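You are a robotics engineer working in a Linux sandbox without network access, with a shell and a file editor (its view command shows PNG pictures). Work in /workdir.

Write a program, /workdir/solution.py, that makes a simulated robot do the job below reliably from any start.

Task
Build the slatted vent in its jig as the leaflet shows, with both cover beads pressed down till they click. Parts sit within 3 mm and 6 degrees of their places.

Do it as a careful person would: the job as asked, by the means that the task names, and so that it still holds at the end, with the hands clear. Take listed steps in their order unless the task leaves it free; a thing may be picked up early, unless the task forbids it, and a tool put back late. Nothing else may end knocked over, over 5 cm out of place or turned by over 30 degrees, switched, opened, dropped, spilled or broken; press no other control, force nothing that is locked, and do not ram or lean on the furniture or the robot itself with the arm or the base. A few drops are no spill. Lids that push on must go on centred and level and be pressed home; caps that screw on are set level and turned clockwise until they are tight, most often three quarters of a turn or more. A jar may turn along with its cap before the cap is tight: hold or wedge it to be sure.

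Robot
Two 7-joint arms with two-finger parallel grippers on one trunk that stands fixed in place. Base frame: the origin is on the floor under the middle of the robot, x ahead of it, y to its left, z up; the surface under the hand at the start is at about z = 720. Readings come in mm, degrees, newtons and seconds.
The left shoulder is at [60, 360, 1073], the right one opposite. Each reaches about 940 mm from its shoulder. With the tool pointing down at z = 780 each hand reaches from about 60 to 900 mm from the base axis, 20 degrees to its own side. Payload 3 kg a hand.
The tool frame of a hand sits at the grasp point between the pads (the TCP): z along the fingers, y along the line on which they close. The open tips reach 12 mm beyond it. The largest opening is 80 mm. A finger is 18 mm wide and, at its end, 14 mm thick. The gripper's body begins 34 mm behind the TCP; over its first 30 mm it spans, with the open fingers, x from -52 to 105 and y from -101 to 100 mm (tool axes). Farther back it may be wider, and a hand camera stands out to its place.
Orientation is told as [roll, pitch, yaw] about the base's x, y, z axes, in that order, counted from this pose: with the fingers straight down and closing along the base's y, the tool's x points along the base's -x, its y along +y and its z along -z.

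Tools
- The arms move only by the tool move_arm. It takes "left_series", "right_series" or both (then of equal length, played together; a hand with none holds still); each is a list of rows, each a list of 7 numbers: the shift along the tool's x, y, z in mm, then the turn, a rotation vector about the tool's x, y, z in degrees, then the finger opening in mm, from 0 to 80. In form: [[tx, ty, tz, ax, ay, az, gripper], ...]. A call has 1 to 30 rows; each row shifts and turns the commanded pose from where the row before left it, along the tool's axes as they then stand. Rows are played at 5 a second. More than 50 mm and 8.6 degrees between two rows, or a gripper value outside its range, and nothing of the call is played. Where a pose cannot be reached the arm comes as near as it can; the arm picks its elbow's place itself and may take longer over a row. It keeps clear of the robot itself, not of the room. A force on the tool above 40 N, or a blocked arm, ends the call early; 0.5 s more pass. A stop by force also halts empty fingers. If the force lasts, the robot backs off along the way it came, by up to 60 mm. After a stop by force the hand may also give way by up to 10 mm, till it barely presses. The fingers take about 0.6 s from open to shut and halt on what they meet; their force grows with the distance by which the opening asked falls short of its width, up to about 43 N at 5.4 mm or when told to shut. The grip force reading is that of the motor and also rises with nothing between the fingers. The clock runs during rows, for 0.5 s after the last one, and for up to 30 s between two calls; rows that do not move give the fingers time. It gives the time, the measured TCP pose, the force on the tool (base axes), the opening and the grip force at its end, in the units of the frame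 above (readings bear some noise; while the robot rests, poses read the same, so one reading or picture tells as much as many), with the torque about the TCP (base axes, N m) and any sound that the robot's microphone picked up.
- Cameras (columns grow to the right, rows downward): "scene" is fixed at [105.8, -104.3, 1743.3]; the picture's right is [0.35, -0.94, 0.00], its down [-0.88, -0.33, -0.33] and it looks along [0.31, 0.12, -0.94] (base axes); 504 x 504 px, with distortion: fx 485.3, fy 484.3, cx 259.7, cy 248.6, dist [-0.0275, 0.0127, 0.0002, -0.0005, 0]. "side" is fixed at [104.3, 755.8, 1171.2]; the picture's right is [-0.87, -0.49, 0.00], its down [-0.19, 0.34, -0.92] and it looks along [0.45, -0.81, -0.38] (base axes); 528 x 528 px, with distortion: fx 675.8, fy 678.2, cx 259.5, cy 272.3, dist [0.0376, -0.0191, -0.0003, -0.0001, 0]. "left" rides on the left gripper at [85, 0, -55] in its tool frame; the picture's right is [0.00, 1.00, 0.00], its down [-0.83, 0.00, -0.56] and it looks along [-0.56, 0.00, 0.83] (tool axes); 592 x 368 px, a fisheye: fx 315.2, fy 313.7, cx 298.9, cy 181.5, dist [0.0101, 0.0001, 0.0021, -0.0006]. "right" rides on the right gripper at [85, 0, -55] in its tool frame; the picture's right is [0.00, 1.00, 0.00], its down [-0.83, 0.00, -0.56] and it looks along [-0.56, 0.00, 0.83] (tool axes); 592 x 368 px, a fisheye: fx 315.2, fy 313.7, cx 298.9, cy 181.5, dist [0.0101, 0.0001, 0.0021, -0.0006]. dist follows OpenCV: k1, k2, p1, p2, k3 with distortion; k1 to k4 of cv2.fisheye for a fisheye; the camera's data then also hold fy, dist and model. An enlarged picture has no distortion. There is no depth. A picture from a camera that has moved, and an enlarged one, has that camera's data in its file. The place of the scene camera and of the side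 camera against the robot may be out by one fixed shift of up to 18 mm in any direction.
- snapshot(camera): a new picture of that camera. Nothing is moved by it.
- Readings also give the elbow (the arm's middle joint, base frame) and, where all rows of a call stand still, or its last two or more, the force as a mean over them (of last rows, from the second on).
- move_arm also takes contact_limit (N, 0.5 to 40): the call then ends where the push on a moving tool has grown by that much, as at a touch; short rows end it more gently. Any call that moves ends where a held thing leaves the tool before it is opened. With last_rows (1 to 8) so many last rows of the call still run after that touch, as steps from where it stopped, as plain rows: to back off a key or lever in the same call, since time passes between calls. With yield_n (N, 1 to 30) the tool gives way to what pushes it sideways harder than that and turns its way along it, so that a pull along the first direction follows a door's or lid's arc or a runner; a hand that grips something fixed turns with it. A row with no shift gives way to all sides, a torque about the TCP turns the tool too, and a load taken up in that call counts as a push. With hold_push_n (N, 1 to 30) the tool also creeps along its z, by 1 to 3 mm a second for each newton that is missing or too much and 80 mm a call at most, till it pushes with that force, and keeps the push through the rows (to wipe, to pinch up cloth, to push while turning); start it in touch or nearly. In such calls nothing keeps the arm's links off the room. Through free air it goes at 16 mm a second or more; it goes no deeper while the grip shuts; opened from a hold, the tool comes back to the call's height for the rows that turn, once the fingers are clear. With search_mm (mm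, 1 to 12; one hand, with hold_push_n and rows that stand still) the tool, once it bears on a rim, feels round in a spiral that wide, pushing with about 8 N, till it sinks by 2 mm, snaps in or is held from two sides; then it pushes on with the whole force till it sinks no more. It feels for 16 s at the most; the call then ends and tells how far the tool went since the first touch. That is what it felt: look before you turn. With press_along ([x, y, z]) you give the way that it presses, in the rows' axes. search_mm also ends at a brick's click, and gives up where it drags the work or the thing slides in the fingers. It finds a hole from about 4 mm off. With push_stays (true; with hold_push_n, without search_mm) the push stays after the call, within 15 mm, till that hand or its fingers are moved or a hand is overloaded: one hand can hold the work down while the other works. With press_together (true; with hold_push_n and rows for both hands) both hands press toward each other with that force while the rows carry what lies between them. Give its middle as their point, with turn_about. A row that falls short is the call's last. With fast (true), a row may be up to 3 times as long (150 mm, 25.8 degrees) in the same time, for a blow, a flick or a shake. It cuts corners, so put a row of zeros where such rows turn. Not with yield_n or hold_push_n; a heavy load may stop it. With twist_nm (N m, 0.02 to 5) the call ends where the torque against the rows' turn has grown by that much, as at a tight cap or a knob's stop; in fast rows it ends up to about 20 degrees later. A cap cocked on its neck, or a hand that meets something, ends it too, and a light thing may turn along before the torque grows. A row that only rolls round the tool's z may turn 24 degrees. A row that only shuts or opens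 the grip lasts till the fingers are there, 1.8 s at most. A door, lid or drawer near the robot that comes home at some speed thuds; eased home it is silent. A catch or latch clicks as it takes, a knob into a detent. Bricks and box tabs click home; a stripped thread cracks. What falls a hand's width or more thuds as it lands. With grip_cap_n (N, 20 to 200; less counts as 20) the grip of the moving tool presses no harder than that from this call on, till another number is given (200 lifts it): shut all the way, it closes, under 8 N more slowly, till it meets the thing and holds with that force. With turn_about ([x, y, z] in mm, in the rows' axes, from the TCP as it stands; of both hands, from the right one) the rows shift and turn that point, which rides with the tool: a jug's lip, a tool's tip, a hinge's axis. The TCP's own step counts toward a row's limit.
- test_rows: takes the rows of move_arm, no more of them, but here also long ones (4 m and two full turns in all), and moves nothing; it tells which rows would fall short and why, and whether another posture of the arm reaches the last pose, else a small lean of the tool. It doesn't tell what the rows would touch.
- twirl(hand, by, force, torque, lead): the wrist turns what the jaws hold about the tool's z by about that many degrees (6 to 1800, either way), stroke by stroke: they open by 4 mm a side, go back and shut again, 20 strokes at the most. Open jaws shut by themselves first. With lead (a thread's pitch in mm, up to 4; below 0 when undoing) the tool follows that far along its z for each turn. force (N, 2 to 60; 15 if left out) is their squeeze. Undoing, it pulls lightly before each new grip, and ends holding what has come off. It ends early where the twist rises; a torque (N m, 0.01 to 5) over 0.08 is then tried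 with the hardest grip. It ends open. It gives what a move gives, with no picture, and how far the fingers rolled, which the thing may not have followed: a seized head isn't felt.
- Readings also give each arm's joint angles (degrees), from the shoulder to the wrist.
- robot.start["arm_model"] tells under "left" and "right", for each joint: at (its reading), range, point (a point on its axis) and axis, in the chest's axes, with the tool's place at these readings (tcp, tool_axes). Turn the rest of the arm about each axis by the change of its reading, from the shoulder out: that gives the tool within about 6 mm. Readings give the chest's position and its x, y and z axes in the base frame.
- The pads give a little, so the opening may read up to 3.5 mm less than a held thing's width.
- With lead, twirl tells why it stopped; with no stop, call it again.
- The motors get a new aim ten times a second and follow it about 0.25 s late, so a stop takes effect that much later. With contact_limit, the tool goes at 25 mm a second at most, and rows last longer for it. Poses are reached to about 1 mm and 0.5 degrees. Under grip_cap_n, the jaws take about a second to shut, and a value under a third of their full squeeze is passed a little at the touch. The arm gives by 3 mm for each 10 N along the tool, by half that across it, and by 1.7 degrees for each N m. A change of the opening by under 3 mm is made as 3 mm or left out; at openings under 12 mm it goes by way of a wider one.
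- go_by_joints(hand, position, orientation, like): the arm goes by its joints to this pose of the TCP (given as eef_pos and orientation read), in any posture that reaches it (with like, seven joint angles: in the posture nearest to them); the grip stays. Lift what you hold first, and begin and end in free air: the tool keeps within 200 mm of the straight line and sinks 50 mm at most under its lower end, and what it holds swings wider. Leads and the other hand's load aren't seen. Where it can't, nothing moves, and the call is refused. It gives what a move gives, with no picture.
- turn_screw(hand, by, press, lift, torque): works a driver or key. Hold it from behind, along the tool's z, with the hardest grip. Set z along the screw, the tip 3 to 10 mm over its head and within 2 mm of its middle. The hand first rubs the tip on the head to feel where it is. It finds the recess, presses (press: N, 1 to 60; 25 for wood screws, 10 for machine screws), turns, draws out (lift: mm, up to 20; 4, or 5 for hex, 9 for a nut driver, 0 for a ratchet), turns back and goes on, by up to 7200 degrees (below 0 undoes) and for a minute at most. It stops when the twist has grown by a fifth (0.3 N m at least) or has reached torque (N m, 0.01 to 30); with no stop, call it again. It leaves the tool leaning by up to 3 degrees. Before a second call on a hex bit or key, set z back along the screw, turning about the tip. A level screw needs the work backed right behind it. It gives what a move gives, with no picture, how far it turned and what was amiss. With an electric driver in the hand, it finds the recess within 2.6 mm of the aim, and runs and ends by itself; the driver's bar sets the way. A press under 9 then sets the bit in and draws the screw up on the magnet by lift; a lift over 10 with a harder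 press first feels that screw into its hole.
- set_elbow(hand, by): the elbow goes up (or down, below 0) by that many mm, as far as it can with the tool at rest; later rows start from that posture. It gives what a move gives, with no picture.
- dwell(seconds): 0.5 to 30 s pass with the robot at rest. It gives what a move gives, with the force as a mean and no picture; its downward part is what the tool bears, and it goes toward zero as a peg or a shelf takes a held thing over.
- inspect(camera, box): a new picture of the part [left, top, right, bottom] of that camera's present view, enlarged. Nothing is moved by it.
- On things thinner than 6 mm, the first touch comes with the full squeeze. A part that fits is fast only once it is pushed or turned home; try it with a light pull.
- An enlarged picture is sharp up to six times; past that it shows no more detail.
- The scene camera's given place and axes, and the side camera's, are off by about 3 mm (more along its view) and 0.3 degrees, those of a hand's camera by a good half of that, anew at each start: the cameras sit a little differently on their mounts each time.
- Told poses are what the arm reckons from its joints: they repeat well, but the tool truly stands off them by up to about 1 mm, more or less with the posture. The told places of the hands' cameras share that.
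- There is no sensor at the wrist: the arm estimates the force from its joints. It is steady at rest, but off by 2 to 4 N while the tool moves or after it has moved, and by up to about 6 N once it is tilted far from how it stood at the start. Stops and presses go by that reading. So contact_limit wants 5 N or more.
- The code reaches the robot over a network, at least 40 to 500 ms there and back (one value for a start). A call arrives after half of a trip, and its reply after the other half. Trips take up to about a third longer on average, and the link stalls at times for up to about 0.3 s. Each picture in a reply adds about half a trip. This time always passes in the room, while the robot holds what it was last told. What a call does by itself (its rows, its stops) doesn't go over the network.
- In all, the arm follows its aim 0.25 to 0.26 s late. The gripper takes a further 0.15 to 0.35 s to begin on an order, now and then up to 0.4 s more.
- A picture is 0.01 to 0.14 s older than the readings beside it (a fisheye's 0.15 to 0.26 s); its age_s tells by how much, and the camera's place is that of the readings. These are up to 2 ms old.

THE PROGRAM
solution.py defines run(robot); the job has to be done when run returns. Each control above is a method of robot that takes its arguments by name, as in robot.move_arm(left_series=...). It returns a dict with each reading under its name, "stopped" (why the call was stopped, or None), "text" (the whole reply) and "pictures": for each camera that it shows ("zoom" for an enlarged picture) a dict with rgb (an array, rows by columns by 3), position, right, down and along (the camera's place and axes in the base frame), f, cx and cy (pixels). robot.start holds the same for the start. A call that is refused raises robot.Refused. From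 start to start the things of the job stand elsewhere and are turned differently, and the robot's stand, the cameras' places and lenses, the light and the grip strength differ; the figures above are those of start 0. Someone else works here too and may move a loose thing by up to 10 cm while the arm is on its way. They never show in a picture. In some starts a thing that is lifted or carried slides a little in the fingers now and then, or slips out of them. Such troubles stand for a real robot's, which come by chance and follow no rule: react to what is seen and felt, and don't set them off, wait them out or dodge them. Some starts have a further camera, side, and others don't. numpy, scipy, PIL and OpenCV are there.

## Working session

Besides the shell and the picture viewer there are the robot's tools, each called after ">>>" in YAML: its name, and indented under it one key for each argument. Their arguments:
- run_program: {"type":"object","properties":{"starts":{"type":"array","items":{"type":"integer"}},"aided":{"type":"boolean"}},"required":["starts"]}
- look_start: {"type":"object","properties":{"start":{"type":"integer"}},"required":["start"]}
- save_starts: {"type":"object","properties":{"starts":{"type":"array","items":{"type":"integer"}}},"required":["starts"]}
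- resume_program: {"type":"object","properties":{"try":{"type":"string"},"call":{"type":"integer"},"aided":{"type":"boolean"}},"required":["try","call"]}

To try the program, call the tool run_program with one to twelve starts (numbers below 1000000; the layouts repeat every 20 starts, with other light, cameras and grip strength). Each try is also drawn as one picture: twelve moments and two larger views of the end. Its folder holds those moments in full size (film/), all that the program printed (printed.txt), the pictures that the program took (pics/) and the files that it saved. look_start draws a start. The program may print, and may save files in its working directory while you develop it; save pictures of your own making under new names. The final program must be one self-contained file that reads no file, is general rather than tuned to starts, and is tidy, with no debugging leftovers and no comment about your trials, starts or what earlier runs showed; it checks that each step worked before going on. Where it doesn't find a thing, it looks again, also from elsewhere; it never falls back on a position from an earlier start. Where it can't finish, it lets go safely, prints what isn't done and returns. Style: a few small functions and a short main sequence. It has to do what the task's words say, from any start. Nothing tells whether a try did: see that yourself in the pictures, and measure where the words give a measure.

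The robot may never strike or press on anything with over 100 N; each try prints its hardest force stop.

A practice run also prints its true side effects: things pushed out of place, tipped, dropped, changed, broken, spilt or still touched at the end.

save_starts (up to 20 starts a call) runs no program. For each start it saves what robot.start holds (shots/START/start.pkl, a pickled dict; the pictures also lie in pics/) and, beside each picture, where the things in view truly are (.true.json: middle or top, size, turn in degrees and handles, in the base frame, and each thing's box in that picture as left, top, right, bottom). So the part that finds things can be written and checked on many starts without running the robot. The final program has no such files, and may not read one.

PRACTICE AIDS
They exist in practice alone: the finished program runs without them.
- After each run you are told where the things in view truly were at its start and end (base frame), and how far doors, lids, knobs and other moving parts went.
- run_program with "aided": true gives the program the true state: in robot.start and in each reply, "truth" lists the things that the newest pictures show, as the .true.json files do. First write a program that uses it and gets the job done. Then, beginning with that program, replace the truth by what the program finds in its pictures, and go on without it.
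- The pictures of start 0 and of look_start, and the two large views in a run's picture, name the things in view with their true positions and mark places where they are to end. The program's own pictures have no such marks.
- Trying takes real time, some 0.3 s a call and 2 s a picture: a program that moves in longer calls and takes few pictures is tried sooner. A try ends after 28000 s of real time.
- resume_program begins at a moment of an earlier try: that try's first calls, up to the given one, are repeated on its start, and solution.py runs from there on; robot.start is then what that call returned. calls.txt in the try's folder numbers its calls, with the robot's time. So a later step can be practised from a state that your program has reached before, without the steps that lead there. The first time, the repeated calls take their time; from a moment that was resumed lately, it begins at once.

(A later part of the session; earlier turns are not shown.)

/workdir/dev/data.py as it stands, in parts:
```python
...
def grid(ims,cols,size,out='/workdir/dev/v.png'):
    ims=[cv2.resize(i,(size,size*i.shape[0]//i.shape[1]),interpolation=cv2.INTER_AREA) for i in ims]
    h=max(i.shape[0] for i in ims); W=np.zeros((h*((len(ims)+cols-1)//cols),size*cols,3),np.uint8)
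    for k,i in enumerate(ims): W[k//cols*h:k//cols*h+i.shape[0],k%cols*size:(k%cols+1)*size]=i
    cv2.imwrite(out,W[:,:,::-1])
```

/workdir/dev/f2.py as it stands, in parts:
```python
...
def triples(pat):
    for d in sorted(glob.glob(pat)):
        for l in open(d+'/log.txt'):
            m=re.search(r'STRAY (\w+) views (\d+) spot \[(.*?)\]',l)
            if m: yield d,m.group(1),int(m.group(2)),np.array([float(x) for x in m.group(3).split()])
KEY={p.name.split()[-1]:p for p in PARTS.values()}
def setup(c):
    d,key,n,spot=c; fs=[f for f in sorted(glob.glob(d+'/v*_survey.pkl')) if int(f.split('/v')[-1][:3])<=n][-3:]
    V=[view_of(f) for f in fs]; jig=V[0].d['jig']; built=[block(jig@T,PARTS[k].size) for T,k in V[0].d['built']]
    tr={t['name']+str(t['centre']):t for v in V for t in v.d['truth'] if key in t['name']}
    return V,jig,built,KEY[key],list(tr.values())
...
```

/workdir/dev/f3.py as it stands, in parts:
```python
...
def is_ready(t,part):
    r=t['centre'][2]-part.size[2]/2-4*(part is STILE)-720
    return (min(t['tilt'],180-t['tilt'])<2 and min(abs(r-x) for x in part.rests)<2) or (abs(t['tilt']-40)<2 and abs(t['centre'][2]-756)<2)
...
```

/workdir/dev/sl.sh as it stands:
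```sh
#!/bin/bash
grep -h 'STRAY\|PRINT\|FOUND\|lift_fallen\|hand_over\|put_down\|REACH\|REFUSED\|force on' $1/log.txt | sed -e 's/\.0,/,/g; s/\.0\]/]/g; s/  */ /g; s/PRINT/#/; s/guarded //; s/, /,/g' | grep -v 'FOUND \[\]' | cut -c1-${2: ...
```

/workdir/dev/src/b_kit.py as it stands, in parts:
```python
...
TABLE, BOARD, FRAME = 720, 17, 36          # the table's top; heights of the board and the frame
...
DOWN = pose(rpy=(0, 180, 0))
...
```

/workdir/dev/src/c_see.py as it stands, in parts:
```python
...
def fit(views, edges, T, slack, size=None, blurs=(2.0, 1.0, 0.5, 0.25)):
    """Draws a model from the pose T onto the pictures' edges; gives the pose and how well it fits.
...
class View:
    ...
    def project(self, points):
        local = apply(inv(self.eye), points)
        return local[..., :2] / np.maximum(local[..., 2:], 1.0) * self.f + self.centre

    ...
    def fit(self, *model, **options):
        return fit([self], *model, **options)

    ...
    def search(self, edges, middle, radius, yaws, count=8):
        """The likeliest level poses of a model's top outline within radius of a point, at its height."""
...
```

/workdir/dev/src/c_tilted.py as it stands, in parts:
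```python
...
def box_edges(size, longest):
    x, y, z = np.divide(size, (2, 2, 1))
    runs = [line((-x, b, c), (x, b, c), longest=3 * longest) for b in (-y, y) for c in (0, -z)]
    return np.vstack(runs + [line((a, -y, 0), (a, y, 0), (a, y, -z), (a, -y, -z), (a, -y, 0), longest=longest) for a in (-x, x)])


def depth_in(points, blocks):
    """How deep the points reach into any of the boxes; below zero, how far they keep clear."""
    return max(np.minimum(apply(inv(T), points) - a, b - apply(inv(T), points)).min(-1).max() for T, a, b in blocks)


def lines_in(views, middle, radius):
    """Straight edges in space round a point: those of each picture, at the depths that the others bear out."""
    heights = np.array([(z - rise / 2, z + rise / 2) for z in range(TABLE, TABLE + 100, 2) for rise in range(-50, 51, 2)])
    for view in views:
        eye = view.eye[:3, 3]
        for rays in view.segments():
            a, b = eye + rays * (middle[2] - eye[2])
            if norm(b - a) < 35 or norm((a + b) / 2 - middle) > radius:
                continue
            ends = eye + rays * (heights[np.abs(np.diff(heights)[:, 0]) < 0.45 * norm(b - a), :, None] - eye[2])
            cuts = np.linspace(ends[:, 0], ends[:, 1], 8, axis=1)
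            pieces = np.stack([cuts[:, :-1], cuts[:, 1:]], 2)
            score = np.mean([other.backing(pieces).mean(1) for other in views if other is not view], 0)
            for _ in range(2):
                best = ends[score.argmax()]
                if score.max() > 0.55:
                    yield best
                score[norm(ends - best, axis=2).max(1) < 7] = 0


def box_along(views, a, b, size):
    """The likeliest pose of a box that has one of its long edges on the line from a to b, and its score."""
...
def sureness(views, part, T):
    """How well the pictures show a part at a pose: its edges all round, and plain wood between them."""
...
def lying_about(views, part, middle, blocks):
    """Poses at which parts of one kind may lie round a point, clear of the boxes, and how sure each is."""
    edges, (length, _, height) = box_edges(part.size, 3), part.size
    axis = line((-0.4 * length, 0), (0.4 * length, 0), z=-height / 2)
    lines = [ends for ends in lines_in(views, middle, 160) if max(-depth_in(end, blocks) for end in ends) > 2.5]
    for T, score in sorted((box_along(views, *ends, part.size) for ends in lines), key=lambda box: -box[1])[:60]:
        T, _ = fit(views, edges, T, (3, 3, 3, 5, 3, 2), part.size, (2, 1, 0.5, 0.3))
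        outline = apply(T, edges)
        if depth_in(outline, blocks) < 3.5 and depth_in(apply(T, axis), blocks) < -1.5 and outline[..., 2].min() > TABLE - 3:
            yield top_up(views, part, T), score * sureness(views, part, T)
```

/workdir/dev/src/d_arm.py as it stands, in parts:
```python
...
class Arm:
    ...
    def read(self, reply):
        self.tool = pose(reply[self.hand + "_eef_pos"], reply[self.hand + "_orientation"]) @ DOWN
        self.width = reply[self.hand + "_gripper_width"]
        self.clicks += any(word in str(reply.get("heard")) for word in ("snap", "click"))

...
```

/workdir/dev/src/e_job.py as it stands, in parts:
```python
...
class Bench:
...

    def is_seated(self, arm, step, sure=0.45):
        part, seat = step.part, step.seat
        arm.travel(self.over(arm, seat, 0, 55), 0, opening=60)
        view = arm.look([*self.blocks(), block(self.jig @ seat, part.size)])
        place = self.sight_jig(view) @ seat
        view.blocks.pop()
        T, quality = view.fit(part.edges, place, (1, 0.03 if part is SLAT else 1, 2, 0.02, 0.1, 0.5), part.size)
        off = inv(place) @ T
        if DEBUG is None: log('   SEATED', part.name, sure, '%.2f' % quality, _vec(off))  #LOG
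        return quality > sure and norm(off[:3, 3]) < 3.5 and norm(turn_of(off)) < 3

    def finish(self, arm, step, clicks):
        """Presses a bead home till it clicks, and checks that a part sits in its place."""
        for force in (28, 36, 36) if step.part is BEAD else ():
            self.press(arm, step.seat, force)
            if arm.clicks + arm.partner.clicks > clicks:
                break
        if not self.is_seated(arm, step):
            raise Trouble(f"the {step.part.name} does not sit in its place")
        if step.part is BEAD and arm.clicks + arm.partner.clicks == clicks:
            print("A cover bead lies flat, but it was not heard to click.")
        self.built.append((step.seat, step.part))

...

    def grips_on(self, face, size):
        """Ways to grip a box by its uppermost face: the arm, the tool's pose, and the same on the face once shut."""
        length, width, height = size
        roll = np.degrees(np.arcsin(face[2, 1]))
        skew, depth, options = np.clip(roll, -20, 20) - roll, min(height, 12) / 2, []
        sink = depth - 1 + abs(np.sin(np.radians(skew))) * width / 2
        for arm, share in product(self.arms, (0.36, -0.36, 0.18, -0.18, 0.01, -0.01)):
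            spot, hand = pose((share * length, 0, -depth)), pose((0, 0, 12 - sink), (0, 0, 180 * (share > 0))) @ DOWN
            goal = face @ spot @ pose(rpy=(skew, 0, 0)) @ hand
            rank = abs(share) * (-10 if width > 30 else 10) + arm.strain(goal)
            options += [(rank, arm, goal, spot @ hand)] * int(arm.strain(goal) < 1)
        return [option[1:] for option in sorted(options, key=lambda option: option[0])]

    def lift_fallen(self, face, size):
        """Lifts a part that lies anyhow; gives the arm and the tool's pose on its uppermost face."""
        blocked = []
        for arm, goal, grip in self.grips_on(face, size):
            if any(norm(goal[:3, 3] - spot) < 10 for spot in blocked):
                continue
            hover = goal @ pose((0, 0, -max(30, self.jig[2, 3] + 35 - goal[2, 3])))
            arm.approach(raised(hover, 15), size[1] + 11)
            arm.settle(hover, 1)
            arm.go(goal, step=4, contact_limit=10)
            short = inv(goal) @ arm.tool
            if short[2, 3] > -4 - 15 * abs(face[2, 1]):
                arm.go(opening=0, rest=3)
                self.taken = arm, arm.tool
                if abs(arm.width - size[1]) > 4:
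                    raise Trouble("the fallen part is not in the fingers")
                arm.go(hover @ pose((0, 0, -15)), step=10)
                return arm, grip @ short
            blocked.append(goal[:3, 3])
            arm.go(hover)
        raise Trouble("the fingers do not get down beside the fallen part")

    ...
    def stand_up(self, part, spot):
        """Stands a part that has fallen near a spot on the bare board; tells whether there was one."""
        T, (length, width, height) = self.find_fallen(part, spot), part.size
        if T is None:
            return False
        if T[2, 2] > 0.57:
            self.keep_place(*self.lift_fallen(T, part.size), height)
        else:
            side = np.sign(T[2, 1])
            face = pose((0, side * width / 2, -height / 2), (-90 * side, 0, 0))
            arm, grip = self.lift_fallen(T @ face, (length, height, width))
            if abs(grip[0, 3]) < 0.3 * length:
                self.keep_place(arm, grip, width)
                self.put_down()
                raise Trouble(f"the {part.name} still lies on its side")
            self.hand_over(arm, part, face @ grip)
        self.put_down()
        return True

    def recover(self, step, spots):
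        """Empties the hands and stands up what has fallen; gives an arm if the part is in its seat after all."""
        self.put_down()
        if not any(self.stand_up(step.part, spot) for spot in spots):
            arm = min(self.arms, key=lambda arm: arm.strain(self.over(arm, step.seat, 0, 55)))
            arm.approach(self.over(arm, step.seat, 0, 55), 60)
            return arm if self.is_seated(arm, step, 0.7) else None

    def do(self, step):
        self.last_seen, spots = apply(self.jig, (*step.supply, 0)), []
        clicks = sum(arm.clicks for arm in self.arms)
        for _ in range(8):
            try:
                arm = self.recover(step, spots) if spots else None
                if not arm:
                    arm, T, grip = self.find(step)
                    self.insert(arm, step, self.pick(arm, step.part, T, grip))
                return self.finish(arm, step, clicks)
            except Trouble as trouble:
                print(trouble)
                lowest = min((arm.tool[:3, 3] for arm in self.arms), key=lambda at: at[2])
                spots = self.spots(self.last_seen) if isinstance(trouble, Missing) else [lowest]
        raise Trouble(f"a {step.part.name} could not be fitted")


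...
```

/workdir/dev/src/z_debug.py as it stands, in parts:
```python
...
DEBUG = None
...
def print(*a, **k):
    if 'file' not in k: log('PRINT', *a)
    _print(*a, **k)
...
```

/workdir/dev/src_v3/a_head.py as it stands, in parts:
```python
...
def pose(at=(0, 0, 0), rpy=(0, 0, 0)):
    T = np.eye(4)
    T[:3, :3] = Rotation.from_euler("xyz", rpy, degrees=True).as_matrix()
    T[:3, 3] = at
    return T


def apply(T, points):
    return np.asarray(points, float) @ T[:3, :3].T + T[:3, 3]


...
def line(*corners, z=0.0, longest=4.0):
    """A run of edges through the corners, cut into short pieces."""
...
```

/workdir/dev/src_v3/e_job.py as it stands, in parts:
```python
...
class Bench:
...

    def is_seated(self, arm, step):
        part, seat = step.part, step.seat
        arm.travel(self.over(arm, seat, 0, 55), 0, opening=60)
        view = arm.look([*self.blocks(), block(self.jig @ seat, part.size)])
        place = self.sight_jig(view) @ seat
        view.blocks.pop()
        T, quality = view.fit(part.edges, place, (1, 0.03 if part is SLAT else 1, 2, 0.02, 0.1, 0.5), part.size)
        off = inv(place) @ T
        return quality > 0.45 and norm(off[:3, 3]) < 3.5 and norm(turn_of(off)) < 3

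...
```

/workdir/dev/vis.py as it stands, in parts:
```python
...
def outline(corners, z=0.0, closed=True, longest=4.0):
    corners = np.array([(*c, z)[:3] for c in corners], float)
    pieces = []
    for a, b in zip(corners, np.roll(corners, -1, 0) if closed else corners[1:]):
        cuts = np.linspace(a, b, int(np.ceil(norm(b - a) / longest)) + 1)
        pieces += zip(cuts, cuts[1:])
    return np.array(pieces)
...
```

>>> run_program:
  starts: [200,202,207,208,210,211,215,218]
  aided: true

```text
start 200: the program ran to its end; ended at 2679 s after 1563 calls; force stops 0; side effects: none; picture: runs/023_start200/film.png
truly, at the start (base frame, mm): far vent stile middle [622.0, 176.0, 759.0], turned -86.0 degrees; dovetailed rail middle [411.0, -359.0, 738.0], turned -58.0 degrees; dovetailed rail middle [367.0, -167.0, 755.0], turned 82.0 degrees; vent slat middle [345.0, 275.0, 754.0], turned 0.0 degrees; vent slat middle [387.0, 275.0, 754.0], turned 0.0 degrees; vent slat middle [429.0, 275.0, 754.0], turned 0.0 degrees; vent slat middle [471.0, 275.0, 754.0], turned 0.0 degrees; vent slat middle [513.0, 275.0, 754.0], turned 0.0 degrees; vent slat middle [555.0, 275.0, 754.0], turned 0.0 degrees; walnut cover bead middle [440.0, -218.0, 753.0], turned 0.0 degrees; walnut cover bead middle [440.0, -265.0, 753.0], turned 0.0 degrees; vent leaflet middle [788.0, 43.0, 853.0], turned -93.0 degrees; folded orange t-shirt middle [470.0, 611.0, 749.0], turned -89.0 degrees; folded orange t-shirt middle [476.0, 603.0, 729.0], turned -91.0 degrees; vent kit board middle [460.0, 40.0, 734.0], turned -90.0 degrees; orange t-shirt middle [774.0, 619.0, 763.0], its own corners (two of the hem, then the upper outer ends) [[684.0, 595.0, 723.0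], [780.0, 630.0, 722.0], [687.0, 509.0, 729.0], [707.0, 676.0, 721.0]], the middle of its top edge [877.0, 588.0, 722.0], 12% lying open
truly, at the end (base frame, mm): far vent stile middle [475.0, 40.0, 759.0], turned -90.0 degrees; dovetailed rail middle [400.0, 91.0, 785.0], turned -90.0 degrees; dovetailed rail middle [400.0, -68.0, 755.0], turned 90.0 degrees; vent slat middle [345.0, 275.0, 754.0], turned 0.0 degrees; vent slat middle [387.0, 275.0, 754.0], turned 0.0 degrees; vent slat middle [429.0, 275.0, 754.0], turned 0.0 degrees; vent slat middle [471.0, 275.0, 754.0], turned 0.0 degrees; vent slat middle [513.0, 275.0, 754.0], turned 0.0 degrees; vent slat middle [555.0, 275.0, 754.0], turned 0.0 degrees; walnut cover bead middle [440.0, -220.0, 753.0], turned 1.0 degrees; walnut cover bead middle [440.0, -265.0, 753.0], turned 0.0 degrees; folded orange t-shirt middle [470.0, 611.0, 749.0], turned -89.0 degrees; folded orange t-shirt middle [476.0, 603.0, 729.0], turned -91.0 degrees; orange t-shirt middle [774.0, 619.0, 763.0], its own corners (two of the hem, then the upper outer ends) [[684.0, 595.0, 723.0], [780.0, 630.0, 722.0], [687.0, 509.0, 729.0], [707.0, 676.0, 721.0]], the middle of its top edge [877.0, 588.0, 722.0], 12% lying open
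DROP 0 topple 7
left arm stopped: stopped in row 4 (left hand): the held thing left the tool; the commanded pose is now the measured one
DROP 2 carry 12
no rail is to be seen
no rail is to be seen
no rail is to be seen
no rail is to be seen
no rail is to be seen
no rail is to be seen
no rail is to be seen
a rail could not be fitted. Not fitted: rail, slat, slat, slat, slat, slat, slat, cover bead, cover bead
calls 1563 pics 355 sim 2679 real 2641

start 202: the program ran to its end; ended at 1398 s after 852 calls; force stops 0; side effects: none; picture: runs/023_start202/film.png
truly, at the start (base frame, mm): far vent stile middle [665.0, 157.0, 759.0], turned 90.0 degrees; dovetailed rail middle [427.0, -100.0, 755.0], turned -90.0 degrees; dovetailed rail middle [593.0, -100.0, 755.0], turned -90.0 degrees; vent slat middle [395.0, 325.0, 754.0], turned 0.0 degrees; vent slat middle [437.0, 325.0, 754.0], turned 0.0 degrees; vent slat middle [479.0, 325.0, 754.0], turned 0.0 degrees; vent slat middle [521.0, 325.0, 754.0], turned 0.0 degrees; vent slat middle [563.0, 325.0, 754.0], turned 0.0 degrees; vent slat middle [605.0, 325.0, 754.0], turned 0.0 degrees; walnut cover bead middle [490.0, -168.0, 753.0], turned 0.0 degrees; walnut cover bead middle [490.0, -215.0, 753.0], turned 0.0 degrees; near vent stile middle [375.0, 90.0, 759.0], turned -90.0 degrees; vent kit board middle [510.0, 90.0, 734.0], turned -90.0 degrees; vent leaflet middle [819.0, 135.0, 853.0], turned -93.0 degrees; folded orange t-shirt middle [520.0, 661.0, 749.0], turned -89.0 degrees; folded orange t-shirt middle [526.0, 653.0, 729.0], turned -91.0 degrees
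truly, at the end (base frame, mm): far vent stile middle [525.0, 89.0, 759.0], turned -90.0 degrees; dovetailed rail middle [451.0, -19.0, 755.0], turned 90.0 degrees; dovetailed rail middle [450.0, 197.0, 755.0], turned -90.0 degrees; vent slat middle [611.0, 85.0, 755.0], turned -180.0 degrees; vent slat middle [450.0, 113.0, 778.0], turned 90.0 degrees; vent slat middle [450.0, 164.0, 756.0], turned 90.0 degrees; vent slat middle [450.0, 14.0, 756.0], turned 90.0 degrees; vent slat middle [450.0, 44.0, 756.0], turned 90.0 degrees; vent slat middle [450.0, 74.0, 756.0], turned 90.0 degrees; walnut cover bead middle [490.0, -168.0, 753.0], turned 0.0 degrees; walnut cover bead middle [490.0, -215.0, 753.0], turned 0.0 degrees; folded orange t-shirt middle [520.0, 661.0, 749.0], turned -89.0 degrees; folded orange t-shirt middle [526.0, 653.0, 729.0], turned -91.0 degrees
DROP 0 lift 1
left arm stopped: stopped in row 15 (left hand): the held thing left the tool; the commanded pose is now the measured one
left arm stopped: stopped in row 7 (left hand): the held thing left the tool; the commanded pose is now the measured one
DROP 1 carry 3
DROP 2 carry 7
DROP 7 carry 12
the slat does not go in
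left arm stopped: stopped in row 18 (left hand): the held thing left the tool; the commanded pose is now the measured one
the slat does not go in
the fallen part is not in the fingers
the slat does not go in
the fallen part is not in the fingers
the slat does not go in
a slat could not be fitted. Not fitted: slat, slat, cover bead, cover bead
calls 852 pics 142 sim 1398 real 1819

start 207: the program ran to its end; ended at 867 s after 564 calls; force stops 0; side effects: none; picture: runs/023_start207/film.png
truly, at the start (base frame, mm): far vent stile middle [660.0, 40.0, 759.0], turned -90.0 degrees; dovetailed rail middle [477.0, -150.0, 755.0], turned -90.0 degrees; dovetailed rail middle [643.0, -150.0, 755.0], turned -90.0 degrees; vent slat middle [445.0, 275.0, 754.0], turned 0.0 degrees; vent slat middle [487.0, 275.0, 754.0], turned 0.0 degrees; vent slat middle [529.0, 275.0, 754.0], turned 0.0 degrees; vent slat middle [571.0, 275.0, 754.0], turned 0.0 degrees; vent slat middle [613.0, 275.0, 754.0], turned 0.0 degrees; vent slat middle [655.0, 275.0, 754.0], turned 0.0 degrees; walnut cover bead middle [540.0, -218.0, 753.0], turned 0.0 degrees; walnut cover bead middle [540.0, -265.0, 753.0], turned 0.0 degrees; vent kit board middle [560.0, 40.0, 734.0], turned -90.0 degrees; near vent stile middle [425.0, 40.0, 759.0], turned -90.0 degrees; vent leaflet middle [869.0, 39.0, 853.0], turned -98.0 degrees
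truly, at the end (base frame, mm): far vent stile middle [576.0, 40.0, 759.0], turned -90.0 degrees; dovetailed rail middle [500.0, -69.0, 755.0], turned -90.0 degrees; dovetailed rail middle [501.0, 148.0, 755.0], turned 90.0 degrees; vent slat middle [500.0, -36.0, 756.0], turned 90.0 degrees; vent slat middle [499.0, 54.0, 756.0], turned 90.0 degrees; vent slat middle [500.0, 84.0, 756.0], turned 90.0 degrees; vent slat middle [501.0, 114.0, 756.0], turned 90.0 degrees; vent slat middle [501.0, -6.0, 756.0], turned 90.0 degrees; vent slat middle [500.0, 24.0, 756.0], turned 90.0 degrees; walnut cover bead middle [425.0, 40.0, 778.0], turned 90.0 degrees; walnut cover bead middle [576.0, 40.0, 778.0], turned 90.0 degrees; folded orange t-shirt middle [570.0, 611.0, 749.0], turned -89.0 degrees; folded orange t-shirt middle [576.0, 603.0, 729.0], turned -91.0 degrees
DROP 1 topple 7
right arm stopped: stopped in row 4 (right hand): the held thing left the tool; the commanded pose is now the measured one
right arm stopped: stopped in row 3 (right hand): the held thing left the tool; the commanded pose is now the measured one
DROP 2 carry 9
DROP 8 topple 7
DROP 10 carry 4
The vent is built.
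calls 564 pics 105 sim 867 real 1079

start 208: the program ran to its end; ended at 988 s after 589 calls; force stops 0; side effects: none; picture: runs/023_start208/film.png
truly, at the start (base frame, mm): far vent stile middle [710.0, 90.0, 759.0], turned -90.0 degrees; dovetailed rail middle [532.0, -290.0, 738.0], turned 64.0 degrees; dovetailed rail middle [511.0, -94.0, 755.0], turned 107.0 degrees; vent slat middle [495.0, 325.0, 754.0], turned 0.0 degrees; vent slat middle [537.0, 325.0, 754.0], turned 0.0 degrees; vent slat middle [579.0, 325.0, 754.0], turned 0.0 degrees; vent slat middle [621.0, 325.0, 754.0], turned 0.0 degrees; vent slat middle [663.0, 325.0, 754.0], turned 0.0 degrees; vent slat middle [705.0, 325.0, 754.0], turned 0.0 degrees; walnut cover bead middle [590.0, -168.0, 753.0], turned 0.0 degrees; walnut cover bead middle [590.0, -215.0, 753.0], turned 0.0 degrees; vent kit board middle [610.0, 90.0, 734.0], turned -90.0 degrees; near vent stile middle [475.0, 90.0, 759.0], turned -90.0 degrees; folded orange t-shirt middle [620.0, 661.0, 749.0], turned -89.0 degrees; folded orange t-shirt middle [626.0, 653.0, 729.0], turned -91.0 degrees
truly, at the end (base frame, mm): far vent stile middle [625.0, 89.0, 759.0], turned -90.0 degrees; dovetailed rail middle [550.0, 197.0, 755.0], turned 90.0 degrees; dovetailed rail middle [551.0, -18.0, 755.0], turned -90.0 degrees; vent slat middle [550.0, 104.0, 756.0], turned 90.0 degrees; vent slat middle [550.0, 134.0, 756.0], turned -90.0 degrees; vent slat middle [549.0, 164.0, 756.0], turned 90.0 degrees; vent slat middle [550.0, 14.0, 756.0], turned 90.0 degrees; vent slat middle [550.0, 44.0, 756.0], turned 90.0 degrees; vent slat middle [550.0, 74.0, 756.0], turned 90.0 degrees; walnut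 cover bead middle [475.0, 90.0, 778.0], turned 90.0 degrees; walnut cover bead middle [625.0, 89.0, 778.0], turned 90.0 degrees; folded orange t-shirt middle [620.0, 661.0, 749.0], turned -89.0 degrees; folded orange t-shirt middle [626.0, 653.0, 729.0], turned -91.0 degrees
DROP 0 carry 5
DROP 1 carry 4
DROP 2 carry 16
DROP 7 carry 14
DROP 8 topple 7
the slat still lies on its side
The vent is built.
calls 589 pics 99 sim 988 real 1155

start 210: the program ran to its end; ended at 777 s after 516 calls; force stops 0; side effects: none; picture: runs/023_start210/film.png
truly, at the start (base frame, mm): far vent stile middle [710.0, 90.0, 759.0], turned -90.0 degrees; dovetailed rail middle [527.0, -100.0, 755.0], turned -90.0 degrees; dovetailed rail middle [663.0, -279.0, 738.0], turned -95.0 degrees; vent slat middle [495.0, 325.0, 754.0], turned 0.0 degrees; vent slat middle [537.0, 325.0, 754.0], turned 0.0 degrees; vent slat middle [579.0, 325.0, 754.0], turned 0.0 degrees; vent slat middle [621.0, 325.0, 754.0], turned 0.0 degrees; vent slat middle [663.0, 325.0, 754.0], turned 0.0 degrees; vent slat middle [705.0, 325.0, 754.0], turned 0.0 degrees; walnut cover bead middle [590.0, -168.0, 753.0], turned 0.0 degrees; walnut cover bead middle [590.0, -215.0, 753.0], turned 0.0 degrees; near vent stile middle [475.0, 90.0, 759.0], turned -90.0 degrees; vent kit board middle [610.0, 90.0, 734.0], turned -90.0 degrees
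truly, at the end (base frame, mm): far vent stile middle [626.0, 90.0, 759.0], turned -90.0 degrees; dovetailed rail middle [551.0, -19.0, 755.0], turned -90.0 degrees; dovetailed rail middle [550.0, 197.0, 755.0], turned -90.0 degrees; vent slat middle [551.0, 44.0, 756.0], turned 90.0 degrees; vent slat middle [550.0, 14.0, 756.0], turned 90.0 degrees; vent slat middle [551.0, 74.0, 756.0], turned 90.0 degrees; vent slat middle [550.0, 104.0, 756.0], turned 90.0 degrees; vent slat middle [550.0, 134.0, 756.0], turned 90.0 degrees; vent slat middle [550.0, 164.0, 756.0], turned 90.0 degrees; walnut cover bead middle [475.0, 89.0, 778.0], turned 90.0 degrees; walnut cover bead middle [626.0, 90.0, 778.0], turned 90.0 degrees; folded orange t-shirt middle [620.0, 661.0, 749.0], turned -89.0 degrees; folded orange t-shirt middle [626.0, 653.0, 729.0], turned -91.0 degrees
DROP 0 carry 2
DROP 4 lift 2
DROP 6 lift 2
DROP 7 lift 4
DROP 10 carry 12
The vent is built.
calls 516 pics 103 sim 777 real 1038

start 211: the program ran to its end; ended at 905 s after 571 calls; force stops 0; side effects: none; picture: runs/023_start211/film.png
truly, at the start (base frame, mm): far vent stile middle [660.0, 140.0, 759.0], turned -90.0 degrees; dovetailed rail middle [478.0, -27.0, 755.0], turned 98.0 degrees; dovetailed rail middle [483.0, -224.0, 738.0], turned -105.0 degrees; vent slat middle [445.0, 375.0, 754.0], turned 0.0 degrees; vent slat middle [487.0, 375.0, 754.0], turned 0.0 degrees; vent slat middle [529.0, 375.0, 754.0], turned 0.0 degrees; vent slat middle [571.0, 375.0, 754.0], turned 0.0 degrees; vent slat middle [613.0, 375.0, 754.0], turned 0.0 degrees; vent slat middle [655.0, 375.0, 754.0], turned 0.0 degrees; walnut cover bead middle [540.0, -118.0, 753.0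], turned 0.0 degrees; walnut cover bead middle [540.0, -165.0, 753.0], turned 0.0 degrees; near vent stile middle [425.0, 140.0, 759.0], turned -90.0 degrees; vent kit board middle [560.0, 140.0, 734.0], turned -90.0 degrees; folded orange t-shirt middle [570.0, 711.0, 749.0], turned -89.0 degrees
truly, at the end (base frame, mm): far vent stile middle [576.0, 139.0, 759.0], turned -90.0 degrees; dovetailed rail middle [500.0, 32.0, 755.0], turned -90.0 degrees; dovetailed rail middle [500.0, 248.0, 755.0], turned -90.0 degrees; vent slat middle [500.0, 184.0, 756.0], turned 90.0 degrees; vent slat middle [499.0, 154.0, 756.0], turned -90.0 degrees; vent slat middle [499.0, 64.0, 756.0], turned 90.0 degrees; vent slat middle [499.0, 214.0, 756.0], turned -90.0 degrees; vent slat middle [501.0, 124.0, 756.0], turned 90.0 degrees; vent slat middle [500.0, 94.0, 756.0], turned 90.0 degrees; walnut cover bead middle [424.0, 140.0, 778.0], turned 90.0 degrees; walnut cover bead middle [576.0, 139.0, 778.0], turned 90.0 degrees; folded orange t-shirt middle [570.0, 711.0, 749.0], turned -89.0 degrees; folded orange t-shirt middle [576.0, 703.0, 729.0], turned -91.0 degrees
DROP 2 carry 4
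DROP 5 topple 7
DROP 6 carry 2
DROP 8 carry 6
DROP 10 lift 2
The vent is built.
calls 571 pics 102 sim 905 real 1108

start 215: the program ran to its end; ended at 788 s after 486 calls; force stops 0; side effects: none; picture: runs/023_start215/film.png
truly, at the start (base frame, mm): far vent stile middle [760.0, 40.0, 759.0], turned -90.0 degrees; dovetailed rail middle [648.0, -304.0, 738.0], turned 90.0 degrees; dovetailed rail middle [743.0, -150.0, 755.0], turned -90.0 degrees; vent slat middle [545.0, 275.0, 754.0], turned 0.0 degrees; vent slat middle [587.0, 275.0, 754.0], turned 0.0 degrees; vent slat middle [629.0, 275.0, 754.0], turned 0.0 degrees; vent slat middle [671.0, 275.0, 754.0], turned 0.0 degrees; vent slat middle [713.0, 275.0, 754.0], turned 0.0 degrees; vent slat middle [755.0, 275.0, 754.0], turned 0.0 degrees; walnut cover bead middle [640.0, -218.0, 753.0], turned 0.0 degrees; walnut cover bead middle [640.0, -265.0, 753.0], turned 0.0 degrees; folded orange t-shirt middle [670.0, 611.0, 749.0], turned -89.0 degrees; folded orange t-shirt middle [676.0, 603.0, 729.0], turned -91.0 degrees; near vent stile middle [525.0, 40.0, 759.0], turned -90.0 degrees; vent kit board middle [660.0, 40.0, 734.0], turned -90.0 degrees
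truly, at the end (base frame, mm): far vent stile middle [676.0, 41.0, 759.0], turned -90.0 degrees; dovetailed rail middle [600.0, -68.0, 755.0], turned 90.0 degrees; dovetailed rail middle [704.0, -33.0, 784.0], turned -93.0 degrees; vent slat middle [545.0, 275.0, 754.0], turned 0.0 degrees; vent slat middle [587.0, 275.0, 754.0], turned 0.0 degrees; vent slat middle [629.0, 275.0, 754.0], turned 0.0 degrees; vent slat middle [671.0, 275.0, 754.0], turned 0.0 degrees; vent slat middle [713.0, 275.0, 754.0], turned 0.0 degrees; vent slat middle [755.0, 275.0, 754.0], turned 0.0 degrees; walnut cover bead middle [640.0, -218.0, 753.0], turned 0.0 degrees; walnut cover bead middle [640.0, -265.0, 753.0], turned 0.0 degrees; folded orange t-shirt middle [670.0, 611.0, 749.0], turned -89.0 degrees; folded orange t-shirt middle [676.0, 603.0, 729.0], turned -91.0 degrees
DROP 2 carry 4
no rail is to be seen
right arm falls 41 mm short
no rail is to be seen
right arm falls 43 mm short
no rail is to be seen
right arm falls 47 mm short
no rail is to be seen
a rail could not be fitted. Not fitted: rail, slat, slat, slat, slat, slat, slat, cover bead, cover bead
calls 483 pics 95 sim 788 real 888

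start 218: the program ran to its end; ended at 877 s after 528 calls; force stops 0; side effects: none; picture: runs/023_start218/film.png
truly, at the start (base frame, mm): far vent stile middle [610.0, 140.0, 759.0], turned -90.0 degrees; dovetailed rail middle [427.0, -50.0, 755.0], turned -90.0 degrees; dovetailed rail middle [593.0, -50.0, 755.0], turned -90.0 degrees; vent slat middle [395.0, 375.0, 754.0], turned 0.0 degrees; vent slat middle [437.0, 375.0, 754.0], turned 0.0 degrees; vent slat middle [479.0, 375.0, 754.0], turned 0.0 degrees; vent slat middle [521.0, 375.0, 754.0], turned 0.0 degrees; vent slat middle [563.0, 375.0, 754.0], turned 0.0 degrees; vent slat middle [605.0, 375.0, 754.0], turned 0.0 degrees; walnut cover bead middle [490.0, -118.0, 753.0], turned 0.0 degrees; walnut cover bead middle [490.0, -165.0, 753.0], turned 0.0 degrees; near vent stile middle [375.0, 140.0, 759.0], turned -90.0 degrees; buffing cloth middle [848.0, -264.0, 739.0], its own corners [[828.0, -112.0, 729.0], [837.0, -274.0, 721.0], [895.0, -373.0, 721.0], [774.0, -236.0, 721.0]], 27% lying open; vent leaflet middle [832.0, 163.0, 853.0], turned -88.0 degrees; vent kit board middle [510.0, 140.0, 734.0], turned -90.0 degrees
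truly, at the end (base frame, mm): far vent stile middle [526.0, 140.0, 759.0], turned -90.0 degrees; dovetailed rail middle [451.0, 32.0, 755.0], turned 90.0 degrees; dovetailed rail middle [451.0, 248.0, 755.0], turned -90.0 degrees; vent slat middle [450.0, 155.0, 756.0], turned 90.0 degrees; vent slat middle [450.0, 185.0, 756.0], turned 90.0 degrees; vent slat middle [451.0, 215.0, 756.0], turned -90.0 degrees; vent slat middle [450.0, 65.0, 756.0], turned -90.0 degrees; vent slat middle [451.0, 95.0, 756.0], turned 90.0 degrees; vent slat middle [450.0, 125.0, 756.0], turned 90.0 degrees; walnut cover bead middle [375.0, 140.0, 778.0], turned 90.0 degrees; walnut cover bead middle [526.0, 140.0, 778.0], turned 90.0 degrees; folded orange t-shirt middle [520.0, 711.0, 749.0], turned -89.0 degrees; folded orange t-shirt middle [526.0, 703.0, 729.0], turned -91.0 degrees
DROP 0 carry 3
DROP 2 carry 12
DROP 5 topple 7
DROP 6 topple 7
DROP 10 lift 2
The vent is built.
calls 527 pics 98 sim 877 real 1105
```

```bash
cd /workdir/runs; grep -h SEATED 023*/log.txt | awk '{k=($3=="cover"||$3=="far")?1:0; print $(3+k), $(4+k), $(5+k)}' | python -c "
import sys,collections
d=collections.defaultdict(list)
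for l in sys.stdin: a,b,c=l.split(); d[a,b].append(float(c))
for k,v in sorted(d.items()): print(k,len(v),min(v),sorted(v)[len(v)//2],max(v), sorted(v)[-4:] if k[1]=='0.7' else sorted(v)[:4])"
for s in 200 215; do ../dev/sl.sh 023_start$s 220 | grep -A2 'DROP 2'; done; ../dev/sl.sh 023_start215 170| grep -B2 -m1 'falls';  ../dev/sl.sh 023_start202 220 | grep -A22 'DROP 7' | grep -v 'call\|FOUND'
```

```text
('bead', '0.45') 10 0.79 0.82 0.86 [0.79, 0.8, 0.81, 0.82]
('bead', '0.7') 3 0.32 0.37 0.43 [0.32, 0.37, 0.43]
('rail', '0.45') 14 0.81 0.87 0.9 [0.81, 0.83, 0.83, 0.84]
('rail', '0.7') 15 0.25 0.38 0.84 [0.42, 0.42, 0.83, 0.84]
('slat', '0.45') 34 0.61 0.75 0.76 [0.61, 0.63, 0.7, 0.72]
('slat', '0.7') 6 0.26 0.36 0.44 [0.29, 0.36, 0.39, 0.44]
('stile', '0.45') 8 0.81 0.83 0.85 [0.81, 0.82, 0.82, 0.82]
('stile', '0.7') 3 0.18 0.2 0.25 [0.18, 0.2, 0.25]
308.7 # DROP 2 carry 12
331.1 STRAY rail views 35 spot [401. 148. 833.] -> None TRUTH [([400,91,785],-90,57)]
452.0 # no rail is to be seen
116.1 # DROP 2 carry 4
139.2 STRAY rail views 22 spot [657. 29. 833.] -> None TRUTH [([704,-33,784],-93,28)]
239.9 # no rail is to be seen
277.1 REACH right hand row 1 (row 1: the arm is stretched; short by 19.0 mm and 2.0 degrees)
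278.7 REACH right hand row 1 (row 1: the arm is stretched; short by 19.0 mm and 2.0 degrees)
278.7 # right arm falls 41 mm short
743.6 # DROP 7 carry 12
763.8 STRAY slat views 80 spot [451. 97. 819.] -> None TRUTH [([449,118,783],84,44)]
863.2 # the slat does not go in
867.6 # left arm stopped: stopped in row 18 (left hand): the held thing left the tool; the commanded pose is now the measured one
888.5 STRAY slat views 95 spot [398. 325. 803.] -> [399. 322. 753. 89. -0. 91.] | slat est-true [1.1 0.2 0.4] tilt 90 TRUTH [([380,322,752],-178,90),([450,113,778],90,54)]
1037.3 # the slat does not go in
```

```bash
cd /workdir/dev; cat > f8.py <<'E'
from f3 import *
ims=[]
for a in sys.argv[1:]:
    d,key,n=a.split(':'); c=[c for c in triples('/workdir/runs/'+d) if c[2]==int(n)][0]
    V,jig,built,part,tr=setup(c); t=[t for t in tr if not is_ready(t,part) and t['tilt']!=140][0]
    for v in V:
        u=v.project(np.array(t['centre'],float)).astype(int); x,y=np.clip(u-140,0,592-280); ims.append(v.rgb[y:y+280,x:x+280])
    E=box_edges(part.size,3); mid=np.array([*c[3][:2],765]); L=list(lines_in(V,mid,160))
    B=sorted((box_along(V,*e,part.size) for e in L),key=lambda b:-b[1]); k=0
    print(a,t['centre'],t['tilt'],len(L))
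    for i,(T,s) in enumerate(B):
        if norm(apply(T,(0,0,-part.size[2]/2))-t['centre'])<12 and k<4:
            k+=1; F,q=fit(V,E,T,(3,3,3,5,3,2),part.size,(2,1,.5,.3)); l,_,h=part.size
            print('  rank',i,'s %.2f q %.2f s2 %.2f patch %.2f pen %.1f axis %.1f'%(s,q,sureness(V,part,F),DEBUG['patch'],depth_in(apply(F,E),built),depth_in(apply(F,line((-.4*l,0),(.4*l,0),z=-h/2)),built)),(apply(F,(0,0,-h/2))-t['centre']).round(1),np.degrees(np.arcsin(F[2,:2])).round())
grid([cv2.resize(i,(400,400),interpolation=cv2.INTER_CUBIC) for i in ims],3,400)
E
OMP_NUM_THREADS=1 python f8.py 023_start200:rail:35 023_start215:rail:22 023_start202:slat:80; grep -B12 -m1 'falls' ../runs/023_start215/log.txt | cut -c1-200 | grep -v 'best\|REACH'
```

```text
023_start200:rail:35 [400.0, 91.0, 785.0] 57 148
  rank 0 s 0.71 q 0.70 s2 0.72 patch 0.04 pen 4.6 axis -12.7 [0.5 0.4 1.3] [-0. 56.]
  rank 1 s 0.71 q 0.70 s2 0.72 patch 0.04 pen 4.7 axis -12.7 [0.4 0.4 1.3] [ 0. 56.]
  rank 2 s 0.70 q 0.70 s2 0.69 patch 0.06 pen 4.2 axis -13.1 [-10.    0.3   1.4] [ -0. -56.]
  rank 3 s 0.70 q 0.70 s2 0.69 patch 0.05 pen 4.3 axis -13.0 [-10.    0.3   1.4] [-0. 56.]
023_start215:rail:22 [704.0, -33.0, 784.0] 28 93
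  rank 56 s 0.47 q 0.36 s2 0.45 patch 0.12 pen -3.0 axis -16.5 [8.8 1.6 2.2] [-20.  -2.]
  rank 62 s 0.46 q 0.35 s2 0.00 patch 0.18 pen 1.8 axis -10.2 [-8.6  3.4  0. ] [-21.  -1.]
  rank 77 s 0.42 q 0.33 s2 0.44 patch 0.15 pen 7.2 axis -4.4 [-7.9 -0.4 -8. ] [16. -2.]
023_start202:slat:80 [449.0, 118.0, 783.0] 44 164
  rank 0 s 0.83 q 0.79 s2 0.84 patch 0.04 pen 4.9 axis -9.1 [1.  0.4 0.9] [ 4. 42.]
  rank 1 s 0.82 q 0.80 s2 0.84 patch 0.04 pen 4.9 axis -9.1 [1.  0.4 0.9] [  4. -42.]
  rank 2 s 0.77 q 0.79 s2 0.84 patch 0.04 pen 4.9 axis -9.1 [1.  0.4 0.9] [  4. -42.]
  rank 3 s 0.76 q 0.79 s2 0.84 patch 0.04 pen 4.9 axis -9.1 [1.  0.4 0.9] [-4. 42.]
254.1 LOOK v036 call 168 survey r w 79.4 [ 704.6 -104.8  973.3   -0.1   -0.   -49.6] [ 52  37 -38  89  25  63  58]
259.5 LOOK v037 call 172 survey r w 79.4 [ 704.2 -196.1  972.9    0.1   -0.    50. ] [  3  26  12  98  -6  57 -32]
259.5    FOUND 0.43
259.5    STRAY rail views 37 spot [ 743. -150.  774.] -> [712. -33. 800.  -1.  28.  -4.] | rail est-true [-0.2 -0.3  0.8] tilt 28 TRUTH [([704.0, -33.0, 784.0], -93.0, 28)]
269.6    REFUSED go_by_joints it found no way there; nothing moved
278.7 PRINT right arm falls 41 mm short
```

View /workdir/dev/v.png

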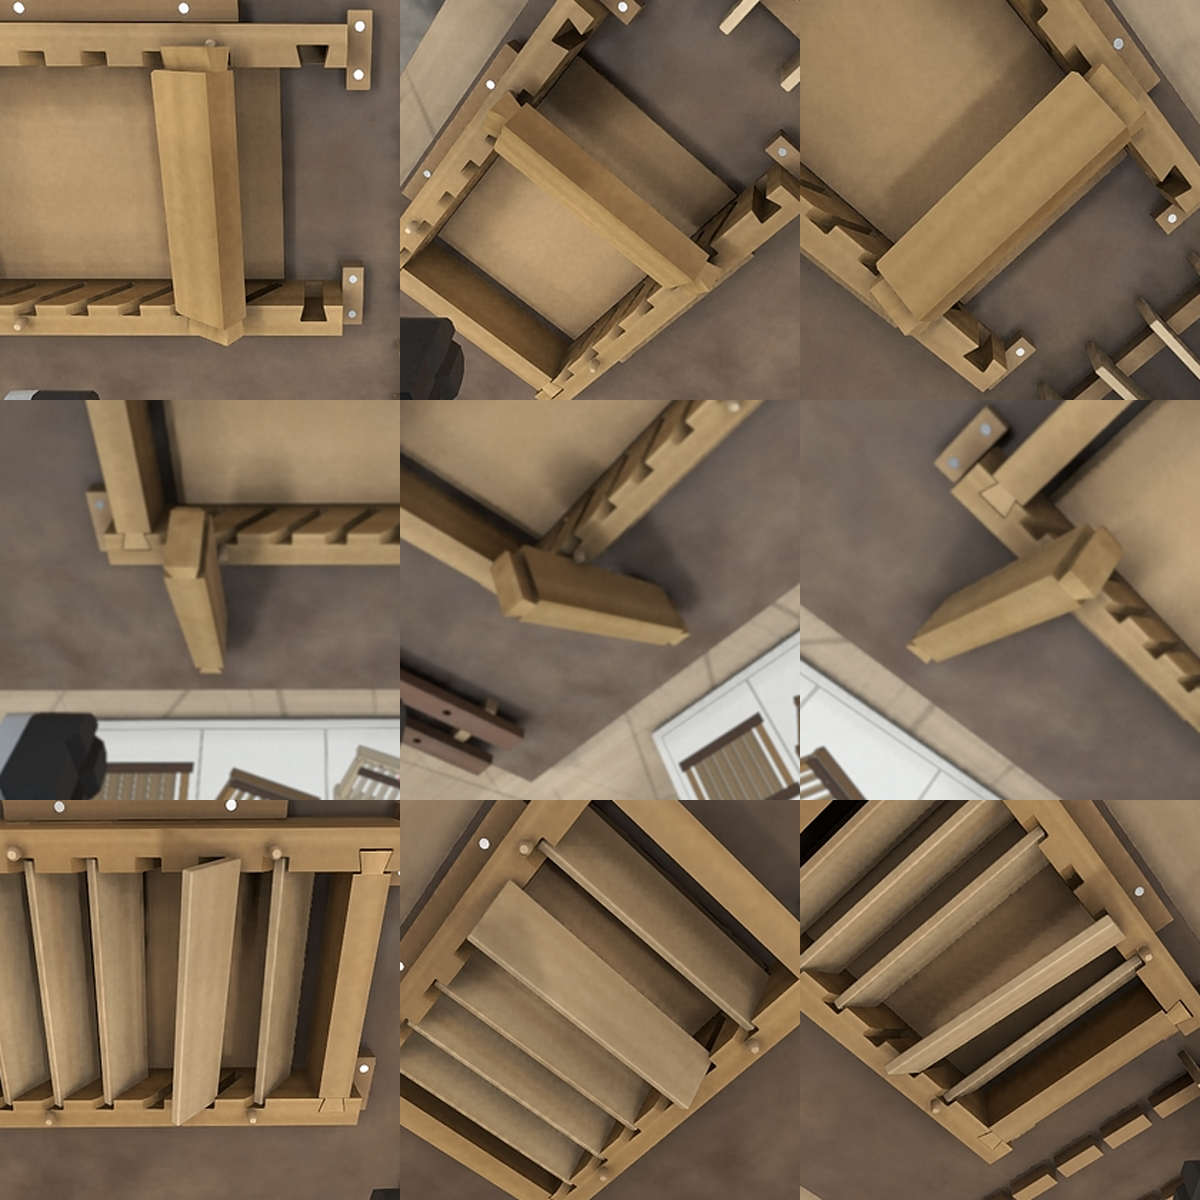

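```bash
cd /workdir/dev; python - <<'E'
p='/workdir/dev/src/c_tilted.py'; s=open(p).read()
s=s.replace("for z in range(TABLE, TABLE + 100, 2) for rise in range(-50, 51, 2)]","for z in range(TABLE, TABLE + 110, 2) for rise in range(-80, 81, 2)]")
s=s.replace("< 0.45 * norm(b - a)","< 0.8 * norm(b - a)")
s=s.replace("""        outline = apply(T, edges)
        if depth_in(outline, blocks) < 3.5 and depth_in(apply(T, axis), blocks) < -1.5 and outline[..., 2].min() > TABLE - 3:
""","""        overlap = max(depth_in(apply(T, edges[np.abs(edges[..., 0]) < 0.42 * length]), blocks), TABLE - apply(T, edges)[..., 2].min())
        if overlap < 3.5 and depth_in(apply(T, axis), blocks) < -1.5:
""")
open(p,'w').write(s)
p='/workdir/dev/src/e_job.py'; s=open(p).read()
s=s.replace("def is_seated(self, arm, step, sure=0.45):","def is_seated(self, arm, step):").replace("quality > sure and","quality > 0.52 and").replace("self.is_seated(arm, step, 0.7)","self.is_seated(arm, step)").replace("part.name, sure, '%.2f'","part.name, sys._getframe(1).f_code.co_name, '%.2f'")
a=s.index('    def grips_on('); b=s.index('    def lift_fallen(')
s=s[:a]+'''    def grips_on(self, face, size):
        """Ways to grip a box by its uppermost face: the arm, the tool's pose, and the same on the face once shut."""
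        length, width, height = size
        pitch, roll = np.degrees(np.arcsin(face[2, :2]))
        skew, depth, options = np.clip(roll, -20, 20) - roll, min(height, 12) / 2, []
        sink = depth - 1 + abs(np.sin(np.radians(skew))) * width / 2
        for arm, share in product(self.arms, (0.36, -0.36, 0.18, -0.18, 0.01, -0.01)):
            spot = pose((share * length, 0, -depth))
            hand = pose(rpy=(0, pitch - np.clip(pitch, -12, 12), 0)) @ pose((0, 0, 12 - sink), (0, 0, 180 * (share > 0))) @ DOWN
            goal = face @ spot @ pose(rpy=(skew, 0, 0)) @ hand
            strain = max(arm.strain(goal), arm.strain(goal @ pose((0, 0, -150))))
            if strain < 1.01:
                options.append((abs(share) * (-10 if width > 30 else 10) + strain, arm, goal, spot @ hand))
        return [option[1:] for option in sorted(options, key=lambda option: option[0])]

'''+s[b:]
s=s.replace("if abs(grip[0, 3]) < 0.3 * length:","if abs(grip[0, 3]) < 0.3 * length or abs(grip[0, 2]) > 0.07:")
s=s.replace('''                print(trouble)
                lowest''','''                print(trouble)
                if isinstance(trouble, Missing) and len(spots) > 1:
                    break
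                lowest''')
open(p,'w').write(s)
E
sed -i 's/^            if m: yield/            if m and (not os.environ.get("SKIP") or not ("023_start200" in d and int(m.group(2))>35 or "023_start215" in d and int(m.group(2))>40)): yield/' f2.py
(SKIP=1 OMP_NUM_THREADS=1 python f7.py '/workdir/runs/02[23]_*' > f7.out 2>&1; echo done >> f7.out) ; tail -1 f7.out
```

```text
Still running in the background as job /tmp/bash_jobs.1000/6c902e33e696 (pid 7834).
```

```bash
cd /workdir/runs; grep -h -B4 -A2 'passed its limit' 022_start201/log.txt | cut -c1-220; grep -c ENDS 02[23]*/log.txt | tr '\n' ' '; echo; grep -h ENDS 02[23]*/log.txt | python -c "
import sys,re,collections
d=collections.defaultdict(list)
for l in sys.stdin:
    m=re.search(r'ENDS (.*?) \[(.*?)\]',l); d[m.group(1)].append(max(float(x) for x in m.group(2).split()))
for k,v in d.items(): print(k,len(v),sum(x>=2.5 for x in v),sorted(round(x,1) for x in v if x>1.5))"; grep -h 'snap\|click' 02[23]*/log.txt | cut -c1-200 | awk '{print $(NF-2),$(NF-1),$NF}' | tr '\n' ' '
```

```text
752.3    best sight_grip 0.98 [ 0.05 -0.01 -0.03  0.   -0.07 -0.  ] | bead est-true [-0.4  0.8  0.1] tilt 0
752.3    ENDS cover bead [-1.36 -0.37] [-0.2  -0.65] [-0.77 -0.53]
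761.6    call 467 stop: stopped in row 16 (right hand): the force on the tool changed by as mu heard: snap [373.5, -69.1, 794.0] [-2.0, 0.8, 2.6]
761.6    guarded _dropping_go left [ -0.96   0.85 -13.89   0.     0.2   -0.09] True
768.0    call 470 stop: stopped in row 12 (right hand): the force on the tool passed its limit heard: None [375.0, 50.3, 794.1] [0.4, 0.5, 0.8]
768.0    guarded _dropping_go left [ -0.37  -0.46 -13.99   0.     0.2   -0.09] True
771.7 LOOK v094 call 473 is_seated r w 60.4 [374.3  -9.7 837.1   0.1  -0.3  90. ] [ 15  16  30 143 -18  25 -29]
022_start200/log.txt:6 022_start201/log.txt:11 022_start202/log.txt:4 022_start203/log.txt:11 022_start205/log.txt:11 022_start206/log.txt:11 022_start209/log.txt:11 022_start213/log.txt:4 023_start200/log.txt:2 023_start202/log.txt:35 023_start207/log.txt:11 023_start208/log.txt:10 023_start210/log.txt:11 023_start211/log.txt:11 023_start215/log.txt:2 023_start218/log.txt:10 
far stile 16 0 []
rail 28 0 []
slat 97 28 [10.6, 11.2, 13.1, 13.3, 13.4, 14.3, 14.7, 14.7, 15.4, 15.4, 15.4, 15.6, 15.9, 16.1, 17.3, 17.4, 17.6, 18.1, 18.7, 19.4, 19.9, 20.2, 20.3, 20.3, 20.5, 20.5, 21.8, 23.0]
cover bead 20 0 []
[-0.6, -0.2, 1.8] [-2.0, 0.8, 2.6] [-1.0, 0.3, 3.3] [-1.5, 1.4, 1.1] [-8.7, -3.2, 26.3] [-2.2, -0.2, 1.7] [-1.3, -1.6, 1.2] [-1.0, 0.6, 0.0] [-1.7, 0.2, 1.0] [-3.5, -0.5, 0.4] [0.2, 0.7, 4.2] [0.9, -0.4, 2.8] [-1.4, 1.5, 1.4] [-1.3, 1.0, 1.2] [-2.9, 0.6, 2.6] [1.5, -1.8, 2.2] [-1.2, -1.4, -0.1] [-1.7, -0.3, 2.8] [0.7, -1.3, 3.1] [-0.3, -0.5, 2.8] 
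```

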